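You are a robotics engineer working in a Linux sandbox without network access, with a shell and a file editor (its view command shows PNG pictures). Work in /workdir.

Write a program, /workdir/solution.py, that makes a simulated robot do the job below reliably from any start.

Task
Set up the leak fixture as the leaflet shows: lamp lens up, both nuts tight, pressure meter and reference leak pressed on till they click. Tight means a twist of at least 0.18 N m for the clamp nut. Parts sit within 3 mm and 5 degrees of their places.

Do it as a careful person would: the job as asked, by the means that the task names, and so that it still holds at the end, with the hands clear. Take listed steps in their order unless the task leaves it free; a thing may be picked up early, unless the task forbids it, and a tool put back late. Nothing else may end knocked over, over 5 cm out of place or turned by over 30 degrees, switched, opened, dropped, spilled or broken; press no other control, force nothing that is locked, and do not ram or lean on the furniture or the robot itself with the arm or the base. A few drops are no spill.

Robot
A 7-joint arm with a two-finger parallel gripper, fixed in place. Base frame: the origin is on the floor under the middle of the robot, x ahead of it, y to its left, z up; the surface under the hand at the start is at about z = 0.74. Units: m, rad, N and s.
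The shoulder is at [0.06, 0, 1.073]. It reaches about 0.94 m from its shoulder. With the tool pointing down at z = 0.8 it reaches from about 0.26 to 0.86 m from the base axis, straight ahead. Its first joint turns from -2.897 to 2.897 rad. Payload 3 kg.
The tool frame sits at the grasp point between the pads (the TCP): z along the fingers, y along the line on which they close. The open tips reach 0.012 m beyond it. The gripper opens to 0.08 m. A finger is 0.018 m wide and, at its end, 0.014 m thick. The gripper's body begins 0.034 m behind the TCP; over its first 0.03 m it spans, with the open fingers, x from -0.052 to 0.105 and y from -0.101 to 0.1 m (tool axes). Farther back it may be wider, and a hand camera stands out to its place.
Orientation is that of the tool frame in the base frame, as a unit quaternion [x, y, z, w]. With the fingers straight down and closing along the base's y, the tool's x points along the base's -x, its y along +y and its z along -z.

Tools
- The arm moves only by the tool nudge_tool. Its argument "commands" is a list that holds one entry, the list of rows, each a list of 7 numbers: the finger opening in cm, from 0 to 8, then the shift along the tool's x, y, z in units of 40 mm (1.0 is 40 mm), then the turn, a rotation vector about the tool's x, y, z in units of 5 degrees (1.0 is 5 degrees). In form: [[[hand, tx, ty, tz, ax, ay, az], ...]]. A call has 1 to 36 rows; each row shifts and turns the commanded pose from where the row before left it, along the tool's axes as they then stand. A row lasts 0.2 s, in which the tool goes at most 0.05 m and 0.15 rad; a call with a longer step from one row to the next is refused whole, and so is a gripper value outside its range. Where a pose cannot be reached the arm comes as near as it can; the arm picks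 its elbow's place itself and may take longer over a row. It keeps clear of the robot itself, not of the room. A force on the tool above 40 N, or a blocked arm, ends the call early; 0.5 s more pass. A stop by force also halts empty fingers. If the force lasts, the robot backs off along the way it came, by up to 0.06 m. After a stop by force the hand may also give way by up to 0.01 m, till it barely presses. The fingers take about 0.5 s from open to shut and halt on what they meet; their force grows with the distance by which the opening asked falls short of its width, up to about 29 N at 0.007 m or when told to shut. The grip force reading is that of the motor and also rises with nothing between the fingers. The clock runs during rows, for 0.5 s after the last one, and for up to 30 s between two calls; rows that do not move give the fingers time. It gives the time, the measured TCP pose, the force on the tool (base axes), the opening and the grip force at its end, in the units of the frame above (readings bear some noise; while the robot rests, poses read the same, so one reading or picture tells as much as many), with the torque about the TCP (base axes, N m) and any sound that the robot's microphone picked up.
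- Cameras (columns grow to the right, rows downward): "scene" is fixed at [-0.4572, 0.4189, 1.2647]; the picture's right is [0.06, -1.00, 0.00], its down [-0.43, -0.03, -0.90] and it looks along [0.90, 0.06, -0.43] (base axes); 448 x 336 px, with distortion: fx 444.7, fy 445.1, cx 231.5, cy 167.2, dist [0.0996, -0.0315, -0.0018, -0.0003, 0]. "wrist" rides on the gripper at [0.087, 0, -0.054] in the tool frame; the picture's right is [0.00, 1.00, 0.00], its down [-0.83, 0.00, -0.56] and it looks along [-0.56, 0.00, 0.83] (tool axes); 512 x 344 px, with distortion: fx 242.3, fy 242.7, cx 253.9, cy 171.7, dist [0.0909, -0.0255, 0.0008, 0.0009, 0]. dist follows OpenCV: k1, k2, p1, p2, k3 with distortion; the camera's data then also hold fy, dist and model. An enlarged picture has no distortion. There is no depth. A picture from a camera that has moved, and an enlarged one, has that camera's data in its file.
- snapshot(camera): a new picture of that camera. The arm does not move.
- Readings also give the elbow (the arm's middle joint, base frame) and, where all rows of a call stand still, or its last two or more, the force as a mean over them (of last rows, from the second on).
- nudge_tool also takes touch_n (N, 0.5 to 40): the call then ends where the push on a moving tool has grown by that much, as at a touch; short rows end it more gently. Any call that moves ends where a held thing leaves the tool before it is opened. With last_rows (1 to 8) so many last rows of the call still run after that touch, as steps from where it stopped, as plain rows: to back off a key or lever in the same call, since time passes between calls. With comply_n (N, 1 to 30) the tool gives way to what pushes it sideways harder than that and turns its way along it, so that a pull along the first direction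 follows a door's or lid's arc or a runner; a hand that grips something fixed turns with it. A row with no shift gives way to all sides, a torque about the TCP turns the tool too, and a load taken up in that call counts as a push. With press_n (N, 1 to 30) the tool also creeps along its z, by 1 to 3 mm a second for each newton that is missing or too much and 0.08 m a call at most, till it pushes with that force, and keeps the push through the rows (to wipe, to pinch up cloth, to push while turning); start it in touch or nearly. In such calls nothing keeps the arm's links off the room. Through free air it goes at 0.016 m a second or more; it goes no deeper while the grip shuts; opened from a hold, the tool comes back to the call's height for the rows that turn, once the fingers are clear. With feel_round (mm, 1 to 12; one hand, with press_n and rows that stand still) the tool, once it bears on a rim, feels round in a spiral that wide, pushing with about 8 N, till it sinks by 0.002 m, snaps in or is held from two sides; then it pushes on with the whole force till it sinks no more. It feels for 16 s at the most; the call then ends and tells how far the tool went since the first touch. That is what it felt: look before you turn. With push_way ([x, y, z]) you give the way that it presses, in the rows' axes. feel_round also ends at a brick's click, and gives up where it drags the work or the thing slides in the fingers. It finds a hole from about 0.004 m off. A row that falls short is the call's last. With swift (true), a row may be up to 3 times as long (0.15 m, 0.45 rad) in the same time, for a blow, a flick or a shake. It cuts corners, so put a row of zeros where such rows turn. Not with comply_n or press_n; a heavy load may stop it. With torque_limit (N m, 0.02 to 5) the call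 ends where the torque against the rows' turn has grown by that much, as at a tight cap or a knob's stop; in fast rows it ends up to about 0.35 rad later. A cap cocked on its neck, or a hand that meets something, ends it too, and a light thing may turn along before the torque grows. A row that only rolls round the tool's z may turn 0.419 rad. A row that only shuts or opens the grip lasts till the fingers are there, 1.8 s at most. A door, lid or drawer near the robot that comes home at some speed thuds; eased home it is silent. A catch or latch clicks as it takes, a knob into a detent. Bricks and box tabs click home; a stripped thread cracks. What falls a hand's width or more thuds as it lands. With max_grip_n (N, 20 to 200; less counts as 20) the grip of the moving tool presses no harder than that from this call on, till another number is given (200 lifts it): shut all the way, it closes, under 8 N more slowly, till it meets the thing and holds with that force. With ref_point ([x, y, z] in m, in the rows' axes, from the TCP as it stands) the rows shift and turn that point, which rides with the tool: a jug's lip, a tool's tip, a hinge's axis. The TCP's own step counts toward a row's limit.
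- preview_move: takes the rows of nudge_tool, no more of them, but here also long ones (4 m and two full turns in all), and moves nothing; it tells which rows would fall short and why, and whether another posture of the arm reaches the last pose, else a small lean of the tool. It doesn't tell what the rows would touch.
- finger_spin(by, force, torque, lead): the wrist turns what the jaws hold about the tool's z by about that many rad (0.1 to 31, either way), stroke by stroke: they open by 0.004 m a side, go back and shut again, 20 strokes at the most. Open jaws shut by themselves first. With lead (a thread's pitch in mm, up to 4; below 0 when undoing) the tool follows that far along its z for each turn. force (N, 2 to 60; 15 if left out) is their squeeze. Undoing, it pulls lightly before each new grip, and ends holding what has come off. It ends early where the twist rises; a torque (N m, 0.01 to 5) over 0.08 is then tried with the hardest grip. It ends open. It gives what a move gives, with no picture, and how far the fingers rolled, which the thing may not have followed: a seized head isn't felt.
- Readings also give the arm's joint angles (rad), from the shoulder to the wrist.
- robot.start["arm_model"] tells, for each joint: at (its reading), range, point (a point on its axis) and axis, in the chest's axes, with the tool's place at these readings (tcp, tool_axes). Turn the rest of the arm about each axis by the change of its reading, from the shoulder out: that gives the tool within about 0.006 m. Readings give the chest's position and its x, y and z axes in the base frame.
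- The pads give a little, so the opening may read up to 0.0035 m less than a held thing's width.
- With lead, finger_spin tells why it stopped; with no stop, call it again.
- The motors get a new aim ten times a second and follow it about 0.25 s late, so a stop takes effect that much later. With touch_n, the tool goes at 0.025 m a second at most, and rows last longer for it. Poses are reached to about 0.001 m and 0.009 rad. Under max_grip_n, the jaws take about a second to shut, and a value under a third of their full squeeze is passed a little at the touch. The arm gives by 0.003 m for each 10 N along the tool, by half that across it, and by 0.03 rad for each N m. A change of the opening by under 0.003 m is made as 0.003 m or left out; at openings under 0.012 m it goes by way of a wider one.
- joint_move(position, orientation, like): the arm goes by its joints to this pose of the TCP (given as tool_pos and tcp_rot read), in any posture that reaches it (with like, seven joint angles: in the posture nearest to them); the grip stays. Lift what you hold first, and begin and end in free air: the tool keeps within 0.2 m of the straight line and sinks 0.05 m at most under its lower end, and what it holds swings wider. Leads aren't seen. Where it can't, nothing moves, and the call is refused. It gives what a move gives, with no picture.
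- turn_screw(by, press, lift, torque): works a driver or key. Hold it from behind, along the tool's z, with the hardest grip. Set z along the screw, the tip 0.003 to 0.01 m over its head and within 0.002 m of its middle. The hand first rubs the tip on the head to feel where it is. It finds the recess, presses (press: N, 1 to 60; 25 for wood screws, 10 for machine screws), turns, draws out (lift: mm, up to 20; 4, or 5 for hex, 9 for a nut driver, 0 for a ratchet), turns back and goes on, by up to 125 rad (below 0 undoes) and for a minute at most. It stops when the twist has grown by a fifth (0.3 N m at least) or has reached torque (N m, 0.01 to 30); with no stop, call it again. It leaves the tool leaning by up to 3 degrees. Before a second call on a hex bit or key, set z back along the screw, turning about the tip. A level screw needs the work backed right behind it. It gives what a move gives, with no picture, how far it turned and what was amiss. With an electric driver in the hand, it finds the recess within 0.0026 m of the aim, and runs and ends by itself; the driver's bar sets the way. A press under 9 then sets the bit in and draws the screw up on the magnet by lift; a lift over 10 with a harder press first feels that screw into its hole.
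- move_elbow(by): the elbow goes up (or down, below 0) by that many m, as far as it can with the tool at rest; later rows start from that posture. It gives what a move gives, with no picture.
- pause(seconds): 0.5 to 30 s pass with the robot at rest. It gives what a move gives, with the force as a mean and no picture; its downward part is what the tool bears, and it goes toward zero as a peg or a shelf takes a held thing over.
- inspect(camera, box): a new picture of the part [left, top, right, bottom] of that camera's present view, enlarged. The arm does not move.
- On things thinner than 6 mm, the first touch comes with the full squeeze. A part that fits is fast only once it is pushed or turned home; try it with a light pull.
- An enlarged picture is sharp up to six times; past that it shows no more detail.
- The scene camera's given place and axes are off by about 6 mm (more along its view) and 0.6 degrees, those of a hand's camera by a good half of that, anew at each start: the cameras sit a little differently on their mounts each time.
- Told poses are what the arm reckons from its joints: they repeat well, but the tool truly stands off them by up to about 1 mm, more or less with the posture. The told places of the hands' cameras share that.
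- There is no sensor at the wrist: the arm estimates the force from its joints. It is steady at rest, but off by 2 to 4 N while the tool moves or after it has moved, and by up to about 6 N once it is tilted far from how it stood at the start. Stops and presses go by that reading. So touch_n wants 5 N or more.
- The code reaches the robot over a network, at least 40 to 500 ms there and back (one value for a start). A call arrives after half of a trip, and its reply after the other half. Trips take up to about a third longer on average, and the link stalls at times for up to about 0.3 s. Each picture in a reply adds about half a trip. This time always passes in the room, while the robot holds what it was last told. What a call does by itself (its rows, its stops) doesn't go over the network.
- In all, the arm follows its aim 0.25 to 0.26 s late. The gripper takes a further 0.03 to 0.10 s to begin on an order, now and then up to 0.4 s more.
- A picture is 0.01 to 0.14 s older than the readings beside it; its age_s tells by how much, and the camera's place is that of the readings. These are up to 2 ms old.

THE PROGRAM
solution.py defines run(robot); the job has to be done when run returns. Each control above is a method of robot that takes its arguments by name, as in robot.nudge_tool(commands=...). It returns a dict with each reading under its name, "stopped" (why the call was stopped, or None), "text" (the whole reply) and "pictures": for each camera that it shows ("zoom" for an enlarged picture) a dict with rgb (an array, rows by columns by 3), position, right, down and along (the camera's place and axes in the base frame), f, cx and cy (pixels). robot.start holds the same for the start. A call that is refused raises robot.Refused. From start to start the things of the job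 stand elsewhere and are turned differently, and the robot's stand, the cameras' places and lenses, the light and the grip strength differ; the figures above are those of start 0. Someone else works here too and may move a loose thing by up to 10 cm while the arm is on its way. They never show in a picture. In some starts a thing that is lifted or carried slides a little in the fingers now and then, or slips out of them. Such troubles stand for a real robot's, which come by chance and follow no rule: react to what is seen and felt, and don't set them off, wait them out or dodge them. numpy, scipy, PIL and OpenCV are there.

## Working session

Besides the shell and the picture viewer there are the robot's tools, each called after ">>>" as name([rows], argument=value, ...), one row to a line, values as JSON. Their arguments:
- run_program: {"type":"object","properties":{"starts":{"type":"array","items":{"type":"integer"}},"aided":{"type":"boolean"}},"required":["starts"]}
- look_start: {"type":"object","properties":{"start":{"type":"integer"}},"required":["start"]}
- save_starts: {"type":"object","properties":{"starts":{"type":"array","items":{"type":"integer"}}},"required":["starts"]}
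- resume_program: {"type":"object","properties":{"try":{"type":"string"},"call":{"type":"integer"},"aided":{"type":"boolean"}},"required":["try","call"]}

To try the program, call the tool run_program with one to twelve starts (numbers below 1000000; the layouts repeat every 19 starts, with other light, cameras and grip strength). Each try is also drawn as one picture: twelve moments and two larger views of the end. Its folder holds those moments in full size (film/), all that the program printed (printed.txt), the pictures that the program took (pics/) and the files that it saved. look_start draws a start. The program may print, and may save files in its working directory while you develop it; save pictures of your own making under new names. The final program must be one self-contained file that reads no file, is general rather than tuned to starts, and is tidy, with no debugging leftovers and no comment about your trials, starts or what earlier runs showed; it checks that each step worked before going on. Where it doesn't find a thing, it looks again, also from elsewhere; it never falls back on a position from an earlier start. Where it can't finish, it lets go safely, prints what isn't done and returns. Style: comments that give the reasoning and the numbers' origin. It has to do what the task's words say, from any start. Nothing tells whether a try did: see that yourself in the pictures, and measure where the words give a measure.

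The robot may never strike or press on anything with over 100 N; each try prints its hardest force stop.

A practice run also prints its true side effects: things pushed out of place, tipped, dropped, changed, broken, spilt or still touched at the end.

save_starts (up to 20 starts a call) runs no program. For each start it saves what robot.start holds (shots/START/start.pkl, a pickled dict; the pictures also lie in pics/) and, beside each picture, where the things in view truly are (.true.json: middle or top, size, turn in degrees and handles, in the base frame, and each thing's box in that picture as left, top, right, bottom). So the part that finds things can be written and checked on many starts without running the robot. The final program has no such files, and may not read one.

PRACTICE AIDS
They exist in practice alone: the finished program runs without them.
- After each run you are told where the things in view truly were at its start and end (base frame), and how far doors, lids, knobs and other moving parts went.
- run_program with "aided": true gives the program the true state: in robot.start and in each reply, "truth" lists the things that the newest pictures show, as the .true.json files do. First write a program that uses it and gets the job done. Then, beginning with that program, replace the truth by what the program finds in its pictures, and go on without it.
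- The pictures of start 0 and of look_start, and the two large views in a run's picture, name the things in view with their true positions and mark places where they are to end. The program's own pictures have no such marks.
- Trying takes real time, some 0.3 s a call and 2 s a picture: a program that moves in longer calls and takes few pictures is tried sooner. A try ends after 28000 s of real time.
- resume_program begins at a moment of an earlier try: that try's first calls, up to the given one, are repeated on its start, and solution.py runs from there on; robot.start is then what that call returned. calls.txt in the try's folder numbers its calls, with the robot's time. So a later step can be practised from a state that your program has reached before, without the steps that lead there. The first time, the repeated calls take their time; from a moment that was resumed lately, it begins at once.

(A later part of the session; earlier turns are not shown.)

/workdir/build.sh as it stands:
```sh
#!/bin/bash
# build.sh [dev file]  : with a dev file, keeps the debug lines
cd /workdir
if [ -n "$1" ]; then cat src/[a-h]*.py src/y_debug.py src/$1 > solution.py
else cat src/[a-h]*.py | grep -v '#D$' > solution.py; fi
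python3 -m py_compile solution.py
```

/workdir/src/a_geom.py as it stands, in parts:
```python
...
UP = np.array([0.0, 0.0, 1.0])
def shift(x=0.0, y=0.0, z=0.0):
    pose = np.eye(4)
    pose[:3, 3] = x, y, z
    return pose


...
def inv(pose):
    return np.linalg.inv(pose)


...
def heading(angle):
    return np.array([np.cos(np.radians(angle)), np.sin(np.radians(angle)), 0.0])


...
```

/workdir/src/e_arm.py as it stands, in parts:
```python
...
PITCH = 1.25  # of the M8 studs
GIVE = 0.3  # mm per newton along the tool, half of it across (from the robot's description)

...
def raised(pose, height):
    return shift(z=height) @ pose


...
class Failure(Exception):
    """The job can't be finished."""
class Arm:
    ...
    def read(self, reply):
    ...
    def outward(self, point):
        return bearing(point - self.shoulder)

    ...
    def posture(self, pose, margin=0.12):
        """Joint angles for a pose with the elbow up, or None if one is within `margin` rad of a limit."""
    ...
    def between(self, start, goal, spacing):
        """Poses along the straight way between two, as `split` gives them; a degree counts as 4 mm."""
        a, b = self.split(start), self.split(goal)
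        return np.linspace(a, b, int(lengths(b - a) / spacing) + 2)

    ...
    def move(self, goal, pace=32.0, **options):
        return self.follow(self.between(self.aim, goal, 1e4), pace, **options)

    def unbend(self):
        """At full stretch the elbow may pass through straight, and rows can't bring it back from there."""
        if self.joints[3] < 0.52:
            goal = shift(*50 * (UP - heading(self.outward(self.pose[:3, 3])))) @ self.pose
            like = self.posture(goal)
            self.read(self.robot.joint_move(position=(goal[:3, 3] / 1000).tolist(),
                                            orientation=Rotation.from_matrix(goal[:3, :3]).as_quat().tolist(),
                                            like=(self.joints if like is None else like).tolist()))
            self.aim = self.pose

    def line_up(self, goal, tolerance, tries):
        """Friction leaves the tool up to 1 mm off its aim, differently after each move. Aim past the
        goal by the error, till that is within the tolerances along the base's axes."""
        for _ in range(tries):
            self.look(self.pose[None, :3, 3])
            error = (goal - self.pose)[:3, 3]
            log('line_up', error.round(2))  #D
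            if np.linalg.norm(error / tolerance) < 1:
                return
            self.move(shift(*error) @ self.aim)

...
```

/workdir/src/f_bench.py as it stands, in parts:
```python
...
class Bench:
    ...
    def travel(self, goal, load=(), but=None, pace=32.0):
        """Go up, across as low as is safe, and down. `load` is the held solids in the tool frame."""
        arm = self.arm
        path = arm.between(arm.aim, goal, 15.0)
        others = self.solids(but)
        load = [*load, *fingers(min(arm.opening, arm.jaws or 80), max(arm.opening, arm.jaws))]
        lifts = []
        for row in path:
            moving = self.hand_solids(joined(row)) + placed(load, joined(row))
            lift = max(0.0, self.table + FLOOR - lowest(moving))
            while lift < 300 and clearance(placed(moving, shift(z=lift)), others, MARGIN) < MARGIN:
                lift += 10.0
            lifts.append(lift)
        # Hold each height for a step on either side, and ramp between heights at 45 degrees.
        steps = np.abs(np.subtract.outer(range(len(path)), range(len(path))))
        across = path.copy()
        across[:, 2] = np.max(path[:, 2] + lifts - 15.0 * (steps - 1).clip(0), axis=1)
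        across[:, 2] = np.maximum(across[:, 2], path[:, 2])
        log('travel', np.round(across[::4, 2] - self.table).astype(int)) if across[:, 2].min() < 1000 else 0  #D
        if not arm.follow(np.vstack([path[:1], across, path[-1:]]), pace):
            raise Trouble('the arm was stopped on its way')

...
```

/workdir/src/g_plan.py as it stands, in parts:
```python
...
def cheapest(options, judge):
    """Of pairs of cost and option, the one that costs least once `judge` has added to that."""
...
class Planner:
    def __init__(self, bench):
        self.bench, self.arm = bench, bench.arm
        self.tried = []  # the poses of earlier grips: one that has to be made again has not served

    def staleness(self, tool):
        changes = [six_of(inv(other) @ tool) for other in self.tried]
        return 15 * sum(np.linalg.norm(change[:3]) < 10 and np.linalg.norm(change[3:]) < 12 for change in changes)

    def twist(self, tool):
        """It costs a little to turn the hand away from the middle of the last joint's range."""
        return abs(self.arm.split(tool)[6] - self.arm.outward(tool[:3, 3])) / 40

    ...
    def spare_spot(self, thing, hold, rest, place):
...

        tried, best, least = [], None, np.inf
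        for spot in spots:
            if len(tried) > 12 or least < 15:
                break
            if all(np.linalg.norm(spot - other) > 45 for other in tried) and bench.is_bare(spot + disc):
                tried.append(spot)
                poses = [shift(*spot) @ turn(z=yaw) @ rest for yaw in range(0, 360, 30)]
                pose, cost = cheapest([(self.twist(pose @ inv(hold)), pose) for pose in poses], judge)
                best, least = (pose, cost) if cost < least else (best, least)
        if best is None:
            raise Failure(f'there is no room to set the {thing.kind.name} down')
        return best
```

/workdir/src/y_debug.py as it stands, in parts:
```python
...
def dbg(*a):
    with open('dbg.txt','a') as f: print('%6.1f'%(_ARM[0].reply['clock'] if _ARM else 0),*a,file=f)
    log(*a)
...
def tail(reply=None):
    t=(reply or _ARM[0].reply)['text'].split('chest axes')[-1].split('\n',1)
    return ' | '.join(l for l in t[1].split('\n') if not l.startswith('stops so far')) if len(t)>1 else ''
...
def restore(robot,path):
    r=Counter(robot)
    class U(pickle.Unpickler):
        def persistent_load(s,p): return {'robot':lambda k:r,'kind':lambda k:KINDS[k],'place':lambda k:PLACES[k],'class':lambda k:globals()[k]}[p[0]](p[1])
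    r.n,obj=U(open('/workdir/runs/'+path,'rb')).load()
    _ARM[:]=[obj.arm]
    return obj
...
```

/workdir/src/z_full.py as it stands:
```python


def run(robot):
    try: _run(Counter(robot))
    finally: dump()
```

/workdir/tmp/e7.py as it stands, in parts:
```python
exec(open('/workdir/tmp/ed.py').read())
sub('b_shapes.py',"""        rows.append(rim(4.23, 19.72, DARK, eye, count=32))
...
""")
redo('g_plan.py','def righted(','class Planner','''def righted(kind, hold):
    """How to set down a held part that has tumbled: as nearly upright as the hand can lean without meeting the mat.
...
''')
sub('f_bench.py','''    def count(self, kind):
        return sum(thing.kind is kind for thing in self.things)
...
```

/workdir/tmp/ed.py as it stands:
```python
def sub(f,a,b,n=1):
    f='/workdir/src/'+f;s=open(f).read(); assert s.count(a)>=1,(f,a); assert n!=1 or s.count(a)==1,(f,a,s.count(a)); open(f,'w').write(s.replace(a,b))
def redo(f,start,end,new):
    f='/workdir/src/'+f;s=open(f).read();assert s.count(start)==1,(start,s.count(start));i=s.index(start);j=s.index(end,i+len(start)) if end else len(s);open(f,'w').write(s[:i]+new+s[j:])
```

```bash
cd /workdir && grep -E '^ *[0-9.]+ #' runs/043_start9/log.txt | sed -E 's/(#[0-9]+ [a-z_]+).*Q (.*) EQ.*/\1 \2/' | awk 'NR>20 && NR<62' | cut -c1-90; cat runs/043_start9/dbg.txt | cut -c1-110 | head -50
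```

```text
  60.5 #52 nudge_tool 0.3 0.57 0.22 2.28 0.41 0.1 -1.05
  61.4 #53 nudge_tool 0.3 0.57 0.22 2.28 0.41 0.1 -1.05
  62.8 #54 nudge_tool 0.3 0.54 0.21 2.29 0.4 0.12 -1.04
  64.0 #56 nudge_tool 0.25 0.88 0.04 1.47 0.62 1.58 0.55
  72.2 #60 nudge_tool 0.3 0.92 0.0 1.48 0.62 1.48 0.52
  75.1 #61 nudge_tool 0.3 0.94 0.0 1.48 0.62 1.48 0.51
  77.2 #62 nudge_tool 0.3 0.94 0.0 1.48 0.62 1.48 0.51
  78.0 #63 nudge_tool 0.3 0.94 0.0 1.48 0.62 1.48 0.51
  78.9 #64 nudge_tool 0.29 0.84 0.0 1.52 0.62 1.52 0.54
  80.5 #65 nudge_tool 0.47 0.1 0.04 2.06 -0.0 1.18 -0.01
  84.7 #68 nudge_tool 0.48 0.38 0.19 2.63 0.13 -0.3 -0.2
  88.7 #71 nudge_tool 0.48 0.5 0.18 2.59 0.12 -0.38 -0.21
  90.2 #72 nudge_tool 0.48 0.58 0.17 2.56 0.12 -0.43 -0.22
  92.5 #74 nudge_tool 0.48 0.59 0.17 2.56 0.11 -0.44 -0.22
  93.4 #75 nudge_tool 0.48 0.59 0.17 2.56 0.11 -0.44 -0.22
  94.4 #76 nudge_tool 0.48 0.55 0.18 2.58 0.12 -0.42 -0.21
  95.6 #78 nudge_tool 1.85 0.84 -0.99 2.3 -0.17 0.7 -1.02
 103.5 #83 nudge_tool 1.73 0.91 -0.87 2.2 -0.16 0.76 -1.16
 107.4 #84 nudge_tool 1.71 0.93 -0.85 2.19 -0.15 0.75 -1.15
 109.6 #85 nudge_tool 1.71 0.93 -0.85 2.19 -0.15 0.75 -1.15
 110.3 #86 nudge_tool 1.71 0.93 -0.85 2.19 -0.15 0.75 -1.15
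 111.3 #87 nudge_tool 1.77 0.82 -0.93 2.23 -0.21 0.8 -1.17
 112.8 #88 nudge_tool 2.31 0.39 -1.83 2.28 0.37 1.2 -0.3
 118.5 #92 nudge_tool 2.45 -0.73 -2.09 2.39 -0.44 0.52 -1.44
 125.5 #95 nudge_tool 2.54 -0.77 -2.21 2.39 -0.48 0.4 -1.37
 127.1 #96 nudge_tool 2.6 -0.82 -2.29 2.36 -0.52 0.36 -1.36
 129.4 #98 nudge_tool 2.6 -0.82 -2.29 2.36 -0.52 0.36 -1.36
 131.0 #99 nudge_tool 2.57 -0.8 -2.25 2.37 -0.51 0.38 -1.36
 132.2 #101 nudge_tool 2.86 -1.04 -1.95 2.19 -1.59 1.78 -0.32
 137.5 #106 nudge_tool 2.86 -1.2 -1.98 2.17 -1.73 1.84 -0.28
 141.2 #107 nudge_tool 2.86 -1.24 -1.99 2.15 -1.77 1.86 -0.27
 143.5 #108 nudge_tool 2.86 -1.24 -1.99 2.15 -1.77 1.86 -0.28
 144.3 #109 nudge_tool 2.86 -1.24 -1.99 2.15 -1.77 1.86 -0.28
 145.3 #110 nudge_tool 2.81 -1.18 -1.9 2.19 -1.7 1.89 -0.31
 146.8 #111 nudge_tool 2.26 -1.29 -1.31 2.2 -1.04 1.76 0.82
 152.1 #115 nudge_tool 2.08 -1.4 -1.84 2.52 -2.05 0.98 0.9
 158.1 #118 nudge_tool 2.1 -1.43 -1.92 2.48 -2.13 0.95 0.92
 159.6 #119 nudge_tool 2.13 -1.46 -1.99 2.45 -2.19 0.93 0.94
 162.0 #121 nudge_tool 2.13 -1.46 -1.99 2.45 -2.19 0.93 0.94
 163.1 #122 nudge_tool 2.12 -1.44 -1.96 2.46 -2.16 0.94 0.93
 164.3 #124 nudge_tool 2.78 -1.24 -1.93 1.85 -1.06 1.99 0.32
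   2.5 fixture [-0.73  0.12 -0.36  0.    0.    0.16] 0.84
  27.8 gauge pressure meter [ 0.7 -1.8 -0.2  0.   0.  -0. ] 1.0
  34.0 closed 37.0 31.7 [ 1.9 -0.4  2.8]
  35.1 aside 79
  51.8 STATE pressure meter [71]
  51.8 plan pressure meter False (15, 180) 0 6 r 570
  56.6 gauge pressure meter [ 0.2  3.   1.1  4.4  0.  -1.5] 0.93
  62.8 closed 36.7 30.6 [-1.4  1.2 -1.4]
  64.0 aside 1
  72.2 hold 1.0 [-0.9  0.1  2.   0.   3.6  0. ]
  84.7 STATE pressure meter [0]
  88.7 gauge nut [-0.6 -1.7  0.5  0.   0.   0.1] 1.0
  94.4 closed 30.5 30.8 [-0.9 -0.1  0.6]
  95.6 hold 0.97 [-0.4  0.1  0.6  2.  -0.7  4.7]
  95.6 aside 74
 103.5 hold 1.0 [-1.1  0.2  0.8  4.3 -0.7  9.9]
 125.5 gauge nut [ 0.9  0.7 -1.4  4.  -1.  -0. ] 0.7
 131.0 closed 31.7 31.3 [-1.   2.  -0.8]
 132.2 hold 0.66 [-1.  -0.2  1.3 -4.3  1.1 -0.2]
 132.2 aside 164
 152.1 STATE nut [0, 180]
 152.1 plan nut False (25, 0) 0 163 r 483
 158.1 gauge nut [-0.2 -0.9  0.3 -0.  -0.  -0.4] 1.0
 163.1 closed 30.5 31.3 [-0.9  1.   0.1]
 164.3 hold 0.81 [ 0.6 -0.2 -0.8 -1.9 -1.4 -3.7]
 164.3 aside 107
 190.3 STATE nut [0, 90]
 190.3 plan nut False (30, 180) 0 34 r 449
 194.9 gauge nut [ 1.9  0.4  0.8  1.8 -0.3 -7. ] 0.95
 199.9 closed 30.2 31.4 [-0.8 -0.1 -0.6]
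 201.1 aside 14
 220.9 STATE nut [0, 0]
```

```bash
cd /workdir && cat > src/z_t.py <<'EOF'


def run(robot):
    print('start',np.round(robot.start['joint angles'],2),robot.start['elbow'],robot.start['tool_pos'])
    for k in range(2):
        r=robot.move_elbow(by=0.3)
        print('elbow',r['clock'],np.round(r['joint angles'],2),r['elbow'],r['tool_pos'],r['stopped'],tail(r))
EOF
./build.sh z_t.py; grep -n -E '^(78|88|92|111) ' runs/043_start9/calls.txt
```

```text
78:78 103.5 s nudge_tool
88:88 118.5 s nudge_tool
92:92 125.5 s nudge_tool
111:111 152.1 s nudge_tool
```

>>> resume_program(try="043_start9", call=78)

```text
start 9: the program ran to its end; ended at 106 s after 2 calls; force stops 0; side effects: wj star1 is still touched; picture: runs/044_start9/film.png
truly, at the start (base frame, m): nylon nest middle [0.2, 0.648, 0.758], turned -83.0 degrees; seal ring middle [0.18, 0.784, 0.755], turned 167.0 degrees; deck lamp middle [0.321, 0.746, 0.757], turned 149.0 degrees; test bell middle [0.533, 0.671, 0.755], turned -103.0 degrees; clamp bar middle [0.679, 0.237, 0.747], turned -116.0 degrees; pressure meter middle [0.518, 0.33, 0.759], turned 40.0 degrees; reference leak middle [0.618, 0.383, 0.751], turned 59.0 degrees; clamp nut middle [0.457, 0.299, 0.75], turned 175.0 degrees; clamp nut middle [0.36, 0.398, 0.75], turned -97.0 degrees
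truly, at the end (base frame, m): nylon nest middle [0.2, 0.648, 0.758], turned -83.0 degrees; seal ring middle [0.18, 0.784, 0.755], turned 167.0 degrees; deck lamp middle [0.321, 0.746, 0.757], turned 149.0 degrees; test bell middle [0.533, 0.671, 0.755], turned -103.0 degrees; clamp bar middle [0.679, 0.237, 0.747], turned -116.0 degrees; pressure meter middle [0.57, 0.28, 0.759], turned -41.0 degrees; reference leak middle [0.618, 0.383, 0.751], turned 59.0 degrees; clamp nut middle [0.465, 0.256, 0.805], turned -136.0 degrees; clamp nut middle [0.36, 0.398, 0.75], turned -97.0 degrees
start [ 1.85  0.84 -0.99  2.3  -0.17  0.7  -1.02] [0.053, 0.275, 1.249] [0.4626, 0.2614, 0.8126]
elbow 105.2 [ 1.19  0.5  -0.38  2.24 -0.83  0.94 -0.58] [0.169, 0.1931, 1.3119] [0.4624, 0.2616, 0.8127] None 
elbow 106.1 [ 1.2   0.51 -0.38  2.24 -0.83  0.94 -0.58] [0.169, 0.1931, 1.3119] [0.4624, 0.2616, 0.8127] None
```

>>> resume_program(try="043_start9", call=88)

```text
start 9: the program ran to its end; ended at 121 s after 2 calls; force stops 0; side effects: none; picture: runs/045_start9/film.png
truly, at the start (base frame, m): nylon nest middle [0.2, 0.648, 0.758], turned -83.0 degrees; seal ring middle [0.18, 0.784, 0.755], turned 167.0 degrees; deck lamp middle [0.321, 0.746, 0.757], turned 149.0 degrees; test bell middle [0.533, 0.671, 0.755], turned -103.0 degrees; clamp bar middle [0.679, 0.237, 0.747], turned -116.0 degrees; pressure meter middle [0.518, 0.33, 0.759], turned 40.0 degrees; reference leak middle [0.618, 0.383, 0.751], turned 59.0 degrees; clamp nut middle [0.457, 0.299, 0.75], turned 175.0 degrees; clamp nut middle [0.36, 0.398, 0.75], turned -97.0 degrees
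truly, at the end (base frame, m): nylon nest middle [0.2, 0.648, 0.758], turned -83.0 degrees; seal ring middle [0.18, 0.784, 0.755], turned 167.0 degrees; deck lamp middle [0.321, 0.746, 0.757], turned 149.0 degrees; test bell middle [0.533, 0.671, 0.755], turned -103.0 degrees; clamp bar middle [0.679, 0.237, 0.747], turned -116.0 degrees; pressure meter middle [0.57, 0.28, 0.759], turned -41.0 degrees; reference leak middle [0.618, 0.383, 0.751], turned 59.0 degrees; clamp nut middle [0.472, 0.265, 0.756], turned -147.0 degrees; clamp nut middle [0.36, 0.398, 0.75], turned -97.0 degrees
start [ 2.31  0.39 -1.83  2.28  0.37  1.2  -0.3 ] [0.051, 0.128, 1.373] [0.4472, 0.2377, 1.0114]
elbow 119.7 [ 2.55  0.2  -2.03  2.3   0.18  1.15 -0.15] [0.078, 0.0771, 1.3899] [0.4476, 0.2378, 1.0111] None 
elbow 120.5 [ 2.55  0.21 -2.03  2.3   0.18  1.15 -0.15] [0.077, 0.0781, 1.39] [0.4475, 0.2378, 1.0113] None
```

>>> resume_program(try="043_start9", call=111)

```text
start 9: the program ran to its end; ended at 156 s after 2 calls; force stops 0; side effects: none; picture: runs/046_start9/film.png
truly, at the start (base frame, m): nylon nest middle [0.2, 0.648, 0.758], turned -83.0 degrees; seal ring middle [0.18, 0.784, 0.755], turned 167.0 degrees; deck lamp middle [0.321, 0.746, 0.757], turned 149.0 degrees; test bell middle [0.533, 0.671, 0.755], turned -103.0 degrees; clamp bar middle [0.679, 0.237, 0.747], turned -116.0 degrees; pressure meter middle [0.518, 0.33, 0.759], turned 40.0 degrees; reference leak middle [0.618, 0.383, 0.751], turned 59.0 degrees; clamp nut middle [0.457, 0.299, 0.75], turned 175.0 degrees; clamp nut middle [0.36, 0.398, 0.75], turned -97.0 degrees
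truly, at the end (base frame, m): nylon nest middle [0.2, 0.648, 0.758], turned -83.0 degrees; seal ring middle [0.18, 0.784, 0.755], turned 167.0 degrees; deck lamp middle [0.321, 0.746, 0.757], turned 149.0 degrees; test bell middle [0.533, 0.671, 0.755], turned -103.0 degrees; clamp bar middle [0.679, 0.237, 0.747], turned -116.0 degrees; pressure meter middle [0.57, 0.28, 0.759], turned -41.0 degrees; reference leak middle [0.618, 0.383, 0.751], turned 59.0 degrees; clamp nut middle [0.472, 0.255, 0.75], turned 131.0 degrees; clamp nut middle [0.36, 0.398, 0.75], turned -97.0 degrees
start [ 2.26 -1.28 -1.31  2.19 -1.03  1.76  0.81] [0.31, -0.178, 1.185] [0.4458, 0.2409, 1.015]
elbow 154.1 [ 1.75 -0.23 -1.16  2.29 -0.22  1.17  0.18] [0.141, -0.0249, 1.3879] [0.4461, 0.2411, 1.0145] None 
elbow 155.5 [ 1.31 -0.12 -0.73  2.29 -0.09  1.15  0.07] [0.1189, 0.0071, 1.3941] [0.4461, 0.2409, 1.0146] None
```

```bash
cd /workdir && python3 - <<'EOF'
exec(open('tmp/ed.py').read())
redo('e_arm.py','    def unbend(self):','    def line_up(self, goal','''    def repose(self, goal):
        """Go to a pose by the joints, into the elbow-up posture that the plans count on."""
        like = self.posture(goal)
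        self.read(self.robot.joint_move(position=(goal[:3, 3] / 1000).tolist(),
                                        orientation=Rotation.from_matrix(goal[:3, :3]).as_quat().tolist(),
                                        like=(self.joints if like is None else like).tolist()))
        self.aim = self.pose

    def unbend(self):
        """At full stretch the elbow may pass through straight, and rows can't bring it back from there."""
        if self.joints[3] < 0.52:
            self.repose(shift(*50 * (UP - heading(self.outward(self.pose[:3, 3])))) @ self.pose)

    def unwind(self):
        """Rows let the elbow wander sideways, as the third joint shows, till the shoulder meets its limits.
        Raise it again. Where that isn't enough, change the posture high above everything."""
        if abs(self.joints[2]) > 0.5:
            self.read(self.robot.move_elbow(by=0.3))
            dbg('elbow', self.joints)  #D
        if abs(self.joints[2]) > 0.9 and self.move(raised(self.aim, ALOFT - self.aim[2, 3])):
            self.repose(self.aim)
            dbg('reposed', self.joints)  #D

''')
sub('e_arm.py',"GIVE = 0.3  #","ALOFT = 1130.0  # the leaflet's top is at 1010, and a move by the joints may sink by 50\nGIVE = 0.3  #")
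sub('f_bench.py',"""        arm = self.arm
        path = arm.between(arm.aim, goal, 15.0)""","""        arm = self.arm
        arm.unwind()
        path = arm.between(arm.aim, goal, 15.0)""")
sub('g_plan.py',"""                pose, cost = cheapest([(self.twist(pose @ inv(hold)), pose) for pose in poses], judge)
""","""                costs = [self.twist(pose @ inv(hold)) + self.staleness(pose @ inv(hold)) for pose in poses]
                pose, cost = cheapest(zip(costs, poses), judge)
""")
sub('g_plan.py',"""            raise Failure(f'there is no room to set the {thing.kind.name} down')
        return best""","""            raise Failure(f'there is no room to set the {thing.kind.name} down')
        self.tried.append(best @ inv(hold))
        return best""")
sub('g_plan.py',"# the poses of earlier grips: one that has to be made again has not served","# where the hand has taken and set down parts: what has to be done again has not served")
EOF
cat > src/z_t.py <<'EOF'


def run(robot):
    hands=restore(robot,'035_start9/cp_1.pkl') if False else None
EOF
ls runs | tail -30 | tr '\n' ' '; cat src/z_drop2.py
```

```text
036_start10 036_start11 036_start14 036_start17 036_start2 036_start3 036_start6 036_start8 036_start9 037_start10 037_start17 037_start2 037_start6 037_start8 037_start9 038_start51 039_start38 040_start2 040_start3 040_start4 040_start6 041_start2 041_start3 041_start8 041_start9 042_start9 043_start9 044_start9 045_start9 046_start9 

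def run(robot):
    global righted
    r=Counter(robot);hands=Hands(Bench(Arm(r)));bench,arm,P=hands.bench,hands.arm,hands.planner
    seed=int(abs(robot.start['pictures']['wrist']['f'])*1000);rng=np.random.default_rng(seed)
    true_righted=righted;flip=shift(z=20)@turn(x=180)
    def wronged(kind,hold):
        held,rests=surround(placed(kind.solids,hold),0),[]
        for tool,depth in LEANS:
            points=apply(tool,held)
            if points[:,2].min()<depth or abs(tool[0,2])<.01: rests.append(shift(*-points[:,:2].mean(0),-points[:,2].min())@tool@hold)
        return max(rests,key=tilt_of)
    try:
        bench.explore()
        for kind in (METER,NUT):
            place=[p for p in PLACES if p.kind is kind][0]
            for again in range(rng.integers(1,3)):
                try:
                    thing=max(bench.loose(kind),key=lambda t:tilt_of(t.pose))
                    grip=cheapest([(P.twist(g.tool)+180-tilt_of(wronged(kind,g.hold)),g) for g in grips_of(thing,bench.table,False)],lambda g:P.trouble(g.tool,thing,g.opening))[0]
                    if grip is None: continue
                    hands.take(thing,grip)
                    righted=wronged;hands.rest=turn(y=90);P.grip=lambda *a:(None,0)
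                    hands.lay_aside(place)
                except (Trouble,Failure) as e:
                    dbg('setup',kind.name,e);hands.recover(place)
                righted=true_righted;P.__dict__.pop('grip',None)
            def action():
                T=[t for t in bench.loose(kind) if t.has_tumbled()]
                dbg('STATE',kind.name,[round(tilt_of(t.pose)) for t in bench.loose(kind)])
                if not T: return True
                real=bench.loose;bench.loose=lambda k:T
                try: hands.fetch(place)
                finally: del bench.loose
            try: _persist(hands,kind.name,place,action)
            except Failure as f: print('FAILURE',kind.name,f);dbg('FAILURE',f)
    except Failure as f: print('FAILURE',f)
    finally: dump()
```

```bash
cd /workdir && ./build.sh z_full.py
```

```text
(no output)
```

>>> run_program(starts=[57,58,59,60,61,62,63,64,65,66,67,68])

```text
start 57: the program ran to its end; ended at 947 s after 357 calls; force stops 0; side effects: none; picture: runs/047_start57/film.png
truly, at the start (base frame, m): nylon nest middle [0.302, 0.602, 0.758], turned 61.0 degrees; seal ring middle [0.233, 0.748, 0.755], turned 157.0 degrees; deck lamp middle [0.132, 0.661, 0.757], turned 36.0 degrees; test bell middle [0.455, 0.704, 0.755], turned -133.0 degrees; clamp bar middle [0.805, 0.28, 0.747], turned 77.0 degrees; pressure meter middle [0.607, 0.147, 0.759], turned 138.0 degrees; reference leak middle [0.595, 0.336, 0.751], turned 59.0 degrees; clamp nut middle [0.644, 0.577, 0.75], turned 132.0 degrees; clamp nut middle [0.697, 0.521, 0.75], turned -71.0 degrees
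truly, at the end (base frame, m): nylon nest middle [0.506, 0.506, 0.778], turned -45.0 degrees; seal ring middle [0.507, 0.506, 0.788], turned 177.0 degrees; deck lamp middle [0.506, 0.506, 0.792], turned 38.0 degrees; test bell middle [0.506, 0.506, 0.806], turned -90.0 degrees; clamp bar middle [0.506, 0.505, 0.829], turned 135.0 degrees; pressure meter middle [0.412, 0.525, 0.788], turned -36.0 degrees; reference leak middle [0.525, 0.412, 0.79], turned -63.0 degrees; clamp nut middle [0.456, 0.555, 0.846], turned 85.0 degrees; clamp nut middle [0.555, 0.456, 0.846], turned 90.0 degrees
fit the nut on the blue side: it slipped out of the fingers
fit the pressure meter: it slipped out of the fingers
The fixture is set up.

start 58: the program ran to its end; ended at 807 s after 335 calls; force stops 0; side effects: none; picture: runs/047_start58/film.png
truly, at the start (base frame, m): nylon nest middle [0.365, 0.572, 0.758], turned -93.0 degrees; seal ring middle [0.214, 0.558, 0.755], turned 172.0 degrees; deck lamp middle [0.383, 0.462, 0.757], turned -45.0 degrees; test bell middle [0.455, 0.7, 0.755], turned -66.0 degrees; clamp bar middle [0.66, 0.292, 0.747], turned 33.0 degrees; pressure meter middle [0.715, 0.448, 0.759], turned 133.0 degrees; reference leak middle [0.773, 0.263, 0.751], turned 22.0 degrees; clamp nut middle [0.912, 0.25, 0.75], turned -119.0 degrees; clamp nut middle [0.831, 0.242, 0.75], turned 118.0 degrees
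truly, at the end (base frame, m): nylon nest middle [0.576, 0.435, 0.778], turned -45.0 degrees; seal ring middle [0.576, 0.435, 0.788], turned 89.0 degrees; deck lamp middle [0.576, 0.436, 0.792], turned -98.0 degrees; test bell middle [0.576, 0.435, 0.806], turned -127.0 degrees; clamp bar middle [0.577, 0.435, 0.829], turned -45.0 degrees; pressure meter middle [0.483, 0.455, 0.788], turned 136.0 degrees; reference leak middle [0.596, 0.342, 0.79], turned -19.0 degrees; clamp nut middle [0.626, 0.385, 0.846], turned 112.0 degrees; clamp nut middle [0.527, 0.484, 0.846], turned 120.0 degrees
The fixture is set up.

start 59: the program ran to its end; ended at 730 s after 287 calls; force stops 0; side effects: none; picture: runs/047_start59/film.png
truly, at the start (base frame, m): nylon nest middle [0.439, 0.74, 0.758], turned -106.0 degrees; seal ring middle [0.22, 0.755, 0.755], turned 120.0 degrees; deck lamp middle [0.575, 0.58, 0.757], turned -23.0 degrees; test bell middle [0.256, 0.633, 0.755], turned 107.0 degrees; clamp bar middle [0.755, 0.149, 0.747], turned -99.0 degrees; pressure meter middle [0.429, 0.411, 0.759], turned -124.0 degrees; reference leak middle [0.674, 0.501, 0.751], turned 40.0 degrees; clamp nut middle [0.584, 0.362, 0.75], turned 74.0 degrees; clamp nut middle [0.567, 0.293, 0.75], turned 139.0 degrees
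truly, at the end (base frame, m): nylon nest middle [0.506, 0.505, 0.778], turned -45.0 degrees; seal ring middle [0.506, 0.505, 0.788], turned -180.0 degrees; deck lamp middle [0.506, 0.504, 0.792], turned 12.0 degrees; test bell middle [0.506, 0.506, 0.806], turned 118.0 degrees; clamp bar middle [0.506, 0.505, 0.829], turned -45.0 degrees; pressure meter middle [0.412, 0.525, 0.788], turned 8.0 degrees; reference leak middle [0.525, 0.412, 0.79], turned -63.0 degrees; clamp nut middle [0.555, 0.456, 0.846], turned 118.0 degrees; clamp nut middle [0.456, 0.555, 0.846], turned 132.0 degrees
The fixture is set up.

start 60: the program ran to its end; ended at 756 s after 308 calls; force stops 0; side effects: none; picture: runs/047_start60/film.png
truly, at the start (base frame, m): nylon nest middle [0.435, 0.562, 0.758], turned 105.0 degrees; seal ring middle [0.341, 0.476, 0.755], turned 159.0 degrees; deck lamp middle [0.638, 0.524, 0.757], turned 95.0 degrees; test bell middle [0.342, 0.7, 0.755], turned -1.0 degrees; clamp bar middle [0.448, 0.191, 0.747], turned -113.0 degrees; pressure meter middle [0.708, 0.251, 0.759], turned -64.0 degrees; reference leak middle [0.776, 0.021, 0.751], turned 136.0 degrees; clamp nut middle [0.695, 0.471, 0.75], turned -168.0 degrees; clamp nut middle [0.779, 0.228, 0.75], turned 172.0 degrees; seal rest middle [0.341, 0.476, 0.746], turned 69.0 degrees
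truly, at the end (base frame, m): nylon nest middle [0.612, 0.399, 0.778], turned 135.0 degrees; seal ring middle [0.612, 0.4, 0.788], turned 93.0 degrees; deck lamp middle [0.611, 0.4, 0.792], turned 84.0 degrees; test bell middle [0.613, 0.399, 0.806], turned -62.0 degrees; clamp bar middle [0.612, 0.4, 0.829], turned 135.0 degrees; pressure meter middle [0.518, 0.419, 0.788], turned 132.0 degrees; reference leak middle [0.631, 0.306, 0.79], turned -39.0 degrees; clamp nut middle [0.661, 0.35, 0.846], turned -2.0 degrees; clamp nut middle [0.562, 0.449, 0.846], turned 170.0 degrees
fit the nest: it is not between the fingers
fit the nest: it is not where it was
The fixture is set up.

start 61: the program ran to its end; ended at 789 s after 292 calls; force stops 0; side effects: none; picture: runs/047_start61/film.png
truly, at the start (base frame, m): nylon nest middle [0.481, 0.523, 0.758], turned -77.0 degrees; seal ring middle [0.251, 0.525, 0.755], turned 147.0 degrees; deck lamp middle [0.683, 0.497, 0.757], turned -112.0 degrees; test bell middle [0.403, 0.709, 0.755], turned 107.0 degrees; clamp bar middle [0.825, 0.28, 0.747], turned 141.0 degrees; pressure meter middle [0.775, 0.224, 0.759], turned 35.0 degrees; reference leak middle [0.529, 0.201, 0.751], turned -50.0 degrees; clamp nut middle [0.794, 0.036, 0.75], turned 90.0 degrees; clamp nut middle [0.699, 0.254, 0.75], turned -169.0 degrees; seal rest middle [0.251, 0.525, 0.746], turned 57.0 degrees
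truly, at the end (base frame, m): nylon nest middle [0.612, 0.4, 0.778], turned -45.0 degrees; seal ring middle [0.612, 0.399, 0.788], turned 95.0 degrees; deck lamp middle [0.612, 0.4, 0.792], turned -149.0 degrees; test bell middle [0.612, 0.4, 0.806], turned 54.0 degrees; clamp bar middle [0.611, 0.4, 0.829], turned 135.0 degrees; pressure meter middle [0.518, 0.419, 0.788], turned 134.0 degrees; reference leak middle [0.631, 0.306, 0.79], turned -42.0 degrees; clamp nut middle [0.562, 0.449, 0.846], turned 99.0 degrees; clamp nut middle [0.661, 0.35, 0.846], turned -144.0 degrees
The fixture is set up.

start 62: the program ran to its end; ended at 846 s after 351 calls; force stops 0; side effects: none; picture: runs/047_start62/film.png
truly, at the start (base frame, m): nylon nest middle [0.477, 0.686, 0.758], turned -26.0 degrees; seal ring middle [0.273, 0.516, 0.755], turned 108.0 degrees; deck lamp middle [0.422, 0.542, 0.757], turned 156.0 degrees; test bell middle [0.61, 0.566, 0.755], turned -77.0 degrees; clamp bar middle [0.804, 0.37, 0.747], turned -65.0 degrees; pressure meter middle [0.631, 0.207, 0.759], turned 153.0 degrees; reference leak middle [0.793, 0.055, 0.751], turned 177.0 degrees; clamp nut middle [0.715, 0.231, 0.75], turned 0.0 degrees; clamp nut middle [0.698, 0.485, 0.75], turned -120.0 degrees; seal rest middle [0.273, 0.516, 0.746], turned 18.0 degrees
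truly, at the end (base frame, m): nylon nest middle [0.577, 0.435, 0.778], turned 135.0 degrees; seal ring middle [0.577, 0.435, 0.788], turned 92.0 degrees; deck lamp middle [0.576, 0.436, 0.792], turned 135.0 degrees; test bell middle [0.577, 0.435, 0.806], turned -90.0 degrees; clamp bar middle [0.576, 0.435, 0.829], turned -45.0 degrees; pressure meter middle [0.483, 0.455, 0.788], turned -49.0 degrees; reference leak middle [0.596, 0.342, 0.79], turned -161.0 degrees; clamp nut middle [0.527, 0.484, 0.846], turned -2.0 degrees; clamp nut middle [0.626, 0.385, 0.846], turned 21.0 degrees
fit the nest: it slipped out of the fingers
fit the nest: it slipped out of the fingers
fit the reference leak: it slipped out of the fingers
The fixture is set up.

start 63: the program ran to its end; ended at 708 s after 269 calls; force stops 0; side effects: none; picture: runs/047_start63/film.png
truly, at the start (base frame, m): nylon nest middle [0.303, 0.601, 0.758], turned -30.0 degrees; seal ring middle [0.228, 0.778, 0.755], turned 128.0 degrees; deck lamp middle [0.447, 0.702, 0.757], turned 107.0 degrees; test bell middle [0.571, 0.652, 0.755], turned -127.0 degrees; clamp bar middle [0.745, 0.277, 0.747], turned -71.0 degrees; pressure meter middle [0.436, 0.342, 0.759], turned 19.0 degrees; reference leak middle [0.644, 0.497, 0.751], turned -43.0 degrees; clamp nut middle [0.697, 0.517, 0.75], turned 170.0 degrees; clamp nut middle [0.606, 0.319, 0.75], turned 100.0 degrees
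truly, at the end (base frame, m): nylon nest middle [0.506, 0.506, 0.778], turned -45.0 degrees; seal ring middle [0.506, 0.506, 0.788], turned 172.0 degrees; deck lamp middle [0.507, 0.507, 0.792], turned 22.0 degrees; test bell middle [0.506, 0.505, 0.806], turned -44.0 degrees; clamp bar middle [0.506, 0.505, 0.829], turned -45.0 degrees; pressure meter middle [0.412, 0.525, 0.788], turned 162.0 degrees; reference leak middle [0.525, 0.412, 0.79], turned -43.0 degrees; clamp nut middle [0.555, 0.456, 0.846], turned 148.0 degrees; clamp nut middle [0.456, 0.555, 0.846], turned 104.0 degrees
The fixture is set up.

start 64: the program ran to its end; ended at 792 s after 292 calls; force stops 0; side effects: none; picture: runs/047_start64/film.png
truly, at the start (base frame, m): nylon nest middle [0.598, 0.676, 0.758], turned -37.0 degrees; seal ring middle [0.339, 0.506, 0.755], turned 125.0 degrees; deck lamp middle [0.411, 0.395, 0.757], turned 3.0 degrees; test bell middle [0.471, 0.495, 0.755], turned 176.0 degrees; clamp bar middle [0.822, 0.123, 0.747], turned -108.0 degrees; pressure meter middle [0.669, 0.43, 0.759], turned -41.0 degrees; reference leak middle [0.551, 0.164, 0.751], turned -172.0 degrees; clamp nut middle [0.573, 0.514, 0.75], turned 106.0 degrees; clamp nut middle [0.719, 0.171, 0.75], turned -2.0 degrees
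truly, at the end (base frame, m): nylon nest middle [0.647, 0.365, 0.778], turned -45.0 degrees; seal ring middle [0.647, 0.365, 0.788], turned 97.0 degrees; deck lamp middle [0.647, 0.365, 0.792], turned -41.0 degrees; test bell middle [0.647, 0.365, 0.806], turned 139.0 degrees; clamp bar middle [0.648, 0.364, 0.829], turned 135.0 degrees; pressure meter middle [0.554, 0.384, 0.788], turned 74.0 degrees; reference leak middle [0.667, 0.271, 0.79], turned -46.0 degrees; clamp nut middle [0.697, 0.315, 0.846], turned 48.0 degrees; clamp nut middle [0.598, 0.414, 0.846], turned 13.0 degrees
The fixture is set up.

start 65: the program ran to its end; ended at 813 s after 300 calls; force stops 0; side effects: none; picture: runs/047_start65/film.png
truly, at the start (base frame, m): nylon nest middle [0.282, 0.563, 0.758], turned 15.0 degrees; seal ring middle [0.344, 0.679, 0.755], turned 113.0 degrees; deck lamp middle [0.475, 0.64, 0.757], turned -58.0 degrees; test bell middle [0.617, 0.535, 0.755], turned 78.0 degrees; clamp bar middle [0.763, 0.35, 0.747], turned 94.0 degrees; pressure meter middle [0.553, 0.248, 0.759], turned 168.0 degrees; reference leak middle [0.829, 0.13, 0.751], turned 34.0 degrees; clamp nut middle [0.496, 0.343, 0.75], turned -162.0 degrees; clamp nut middle [0.683, 0.453, 0.75], turned -174.0 degrees
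truly, at the end (base frame, m): nylon nest middle [0.541, 0.471, 0.778], turned -45.0 degrees; seal ring middle [0.541, 0.471, 0.788], turned 174.0 degrees; deck lamp middle [0.54, 0.471, 0.792], turned -112.0 degrees; test bell middle [0.541, 0.47, 0.806], turned -111.0 degrees; clamp bar middle [0.541, 0.469, 0.829], turned 135.0 degrees; pressure meter middle [0.448, 0.49, 0.788], turned -37.0 degrees; reference leak middle [0.561, 0.377, 0.79], turned -19.0 degrees; clamp nut middle [0.59, 0.421, 0.846], turned 152.0 degrees; clamp nut middle [0.491, 0.52, 0.846], turned 152.0 degrees
fit the bar: it is not where it was
The fixture is set up.

start 66: the program ran to its end; ended at 715 s after 292 calls; force stops 0; side effects: none; picture: runs/047_start66/film.png
truly, at the start (base frame, m): nylon nest middle [0.2, 0.648, 0.758], turned -83.0 degrees; seal ring middle [0.18, 0.784, 0.755], turned 167.0 degrees; deck lamp middle [0.321, 0.746, 0.757], turned 149.0 degrees; test bell middle [0.533, 0.671, 0.755], turned -103.0 degrees; clamp bar middle [0.679, 0.237, 0.747], turned -116.0 degrees; pressure meter middle [0.518, 0.33, 0.759], turned 40.0 degrees; reference leak middle [0.618, 0.383, 0.751], turned 59.0 degrees; clamp nut middle [0.457, 0.299, 0.75], turned 175.0 degrees; clamp nut middle [0.36, 0.398, 0.75], turned -97.0 degrees
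truly, at the end (base frame, m): nylon nest middle [0.436, 0.576, 0.778], turned -45.0 degrees; seal ring middle [0.436, 0.576, 0.788], turned 178.0 degrees; deck lamp middle [0.436, 0.576, 0.792], turned 170.0 degrees; test bell middle [0.436, 0.576, 0.806], turned 141.0 degrees; clamp bar middle [0.436, 0.576, 0.829], turned -45.0 degrees; pressure meter middle [0.342, 0.596, 0.788], turned -173.0 degrees; reference leak middle [0.455, 0.483, 0.79], turned -40.0 degrees; clamp nut middle [0.385, 0.626, 0.846], turned 167.0 degrees; clamp nut middle [0.484, 0.527, 0.846], turned -122.0 degrees
The fixture is set up.

start 67: the program ran to its end; ended at 840 s after 334 calls; force stops 0; side effects: none; picture: runs/047_start67/film.png
truly, at the start (base frame, m): nylon nest middle [0.62, 0.551, 0.758], turned -22.0 degrees; seal ring middle [0.421, 0.666, 0.755], turned 101.0 degrees; deck lamp middle [0.249, 0.578, 0.757], turned -25.0 degrees; test bell middle [0.391, 0.446, 0.755], turned 143.0 degrees; clamp bar middle [0.873, 0.092, 0.747], turned 11.0 degrees; pressure meter middle [0.552, 0.163, 0.759], turned 22.0 degrees; reference leak middle [0.727, 0.19, 0.751], turned 142.0 degrees; clamp nut middle [0.777, 0.363, 0.75], turned -99.0 degrees; clamp nut middle [0.705, 0.125, 0.75], turned -139.0 degrees
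truly, at the end (base frame, m): nylon nest middle [0.611, 0.4, 0.778], turned -45.0 degrees; seal ring middle [0.612, 0.399, 0.788], turned -179.0 degrees; deck lamp middle [0.611, 0.4, 0.792], turned -69.0 degrees; test bell middle [0.612, 0.399, 0.806], turned 107.0 degrees; clamp bar middle [0.611, 0.4, 0.829], turned -45.0 degrees; pressure meter middle [0.518, 0.419, 0.788], turned -174.0 degrees; reference leak middle [0.631, 0.306, 0.79], turned -126.0 degrees; clamp nut middle [0.661, 0.35, 0.846], turned -140.0 degrees; clamp nut middle [0.562, 0.449, 0.846], turned -128.0 degrees
fit the lamp: it sits badly in the fingers
fit the lamp: it has to be taken another way
The fixture is set up.

start 68: the program ran to its end; ended at 785 s after 293 calls; force stops 0; side effects: none; picture: runs/047_start68/film.png
truly, at the start (base frame, m): nylon nest middle [0.225, 0.494, 0.758], turned 98.0 degrees; seal ring middle [0.09, 0.712, 0.755], turned 146.0 degrees; deck lamp middle [-0.002, 0.774, 0.757], turned 79.0 degrees; test bell middle [0.077, 0.841, 0.755], turned 133.0 degrees; clamp bar middle [0.666, 0.467, 0.747], turned -140.0 degrees; pressure meter middle [0.455, 0.379, 0.759], turned -48.0 degrees; reference leak middle [0.542, 0.543, 0.751], turned 142.0 degrees; clamp nut middle [0.741, 0.441, 0.75], turned -24.0 degrees; clamp nut middle [0.416, 0.453, 0.75], turned 91.0 degrees
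truly, at the end (base frame, m): nylon nest middle [0.365, 0.647, 0.778], turned 135.0 degrees; seal ring middle [0.365, 0.647, 0.788], turned 173.0 degrees; deck lamp middle [0.365, 0.647, 0.792], turned 74.0 degrees; test bell middle [0.364, 0.646, 0.806], turned 144.0 degrees; clamp bar middle [0.364, 0.646, 0.829], turned -45.0 degrees; pressure meter middle [0.271, 0.667, 0.788], turned 99.0 degrees; reference leak middle [0.384, 0.554, 0.79], turned -18.0 degrees; clamp nut middle [0.414, 0.598, 0.846], turned -34.0 degrees; clamp nut middle [0.315, 0.696, 0.846], turned 67.0 degrees
fit the nut on the red side: it is not where it was
The fixture is set up.
```

```bash
cd /workdir; for s in 57 58 59 60 61 62 63 64 65 66 67 68; do d=runs/047_start$s; echo "== $s tight: $(grep -c 'spun.*True' $d/dbg.txt) clicks: $(grep -c 'pressed.*True' $d/dbg.txt) elbow: $(grep -c ' elbow ' $d/dbg.txt) reposed: $(grep -c 'reposed' $d/dbg.txt) thud: $(grep -c 'thud' $d/log.txt) maxq3: $(grep -oE 'Q [-0-9. ]+ EQ' $d/log.txt | awk '{v=$4<0?-$4:$4; if(v>m)m=v}END{print m}') minfix: $(grep ' fixture ' $d/dbg.txt | awk '{print $NF}' | sort -n | head -3 | tr '\n' ' ') minplaced: $(grep PLACED $d/dbg.txt | awk '{print $NF}' | sort -n | head -3| tr '\n' ' ')"; done; grep -h spun runs/047_start57/dbg.txt | cut -c1-330
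```

```text
== 57 tight: 3 clicks: 2 elbow: 3 reposed: 0 thud: 0 maxq3: 0.62 minfix: 0.37 0.7 0.84  minplaced: 0.0 0.86 0.86 
== 58 tight: 3 clicks: 2 elbow: 4 reposed: 0 thud: 0 maxq3: 0.63 minfix: 0.74 0.8 0.8  minplaced: 0.87 0.91 0.92 
== 59 tight: 3 clicks: 1 elbow: 1 reposed: 0 thud: 0 maxq3: 0.61 minfix: 0.7 0.81 0.86  minplaced: 0.83 0.84 0.92 
== 60 tight: 3 clicks: 2 elbow: 4 reposed: 0 thud: 0 maxq3: 0.76 minfix: 0.74 0.82 0.85  minplaced: 0.87 0.9 0.91 
== 61 tight: 3 clicks: 2 elbow: 1 reposed: 0 thud: 0 maxq3: 0.64 minfix: 0.69 0.83 0.84  minplaced: 0.85 0.86 0.88 
== 62 tight: 3 clicks: 1 elbow: 1 reposed: 0 thud: 0 maxq3: 0.7 minfix: 0.73 0.74 0.84  minplaced: 0.0 0.0 0.88 
== 63 tight: 3 clicks: 1 elbow: 2 reposed: 0 thud: 0 maxq3: 0.68 minfix: 0.71 0.82 0.83  minplaced: 0.84 0.87 0.92 
== 64 tight: 3 clicks: 2 elbow: 1 reposed: 0 thud: 0 maxq3: 0.81 minfix: 0.75 0.8 0.88  minplaced: 0.9 0.9 0.91 
== 65 tight: 3 clicks: 1 elbow: 2 reposed: 0 thud: 0 maxq3: 0.6 minfix: 0.76 0.83 0.85  minplaced: 0.85 0.86 0.89 
== 66 tight: 3 clicks: 1 elbow: 2 reposed: 0 thud: 0 maxq3: 0.56 minfix: 0.71 0.72 0.79  minplaced: 0.74 0.86 0.89 
== 67 tight: 3 clicks: 2 elbow: 4 reposed: 0 thud: 0 maxq3: 1.77 minfix: 0.62 0.75 0.75  minplaced: 0.78 0.81 0.84 
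== 68 tight: 3 clicks: 2 elbow: 2 reposed: 0 thud: 0 maxq3: 0.84 minfix: 0.73 0.77 0.82  minplaced: 0.9 0.91 0.93 
 382.1 spun 17.802 False 3.9 0.97 fingers rolled: 17.802 | strokes: 7
 459.4 spun 17.802 False 0.4 0.97 fingers rolled: 17.802 | strokes: 7
 504.6 spun 2.601 True 0.1 1.0 fingers rolled: 2.601 | strokes: 5 | stopped: the twist at the wrist rose to the torque asked for
 579.4 spun 17.977 False 3.7 1.0 fingers rolled: 17.977 | strokes: 7
 654.5 spun 17.802 False 0.3 1.0 fingers rolled: 17.802 | strokes: 7
 730.8 spun 8.343 False -0.1 0.95 fingers rolled: 8.343 | strokes: 8
 746.6 spun 0.035 True -0.0 0.92 fingers rolled: 0.035 | strokes: 2 | stopped: the twist at the wrist rose to the torque asked for
 801.9 spun 5.253 True 0.1 1.0 fingers rolled: 5.253 | strokes: 7 | stopped: the twist at the wrist rose to the torque asked for
```

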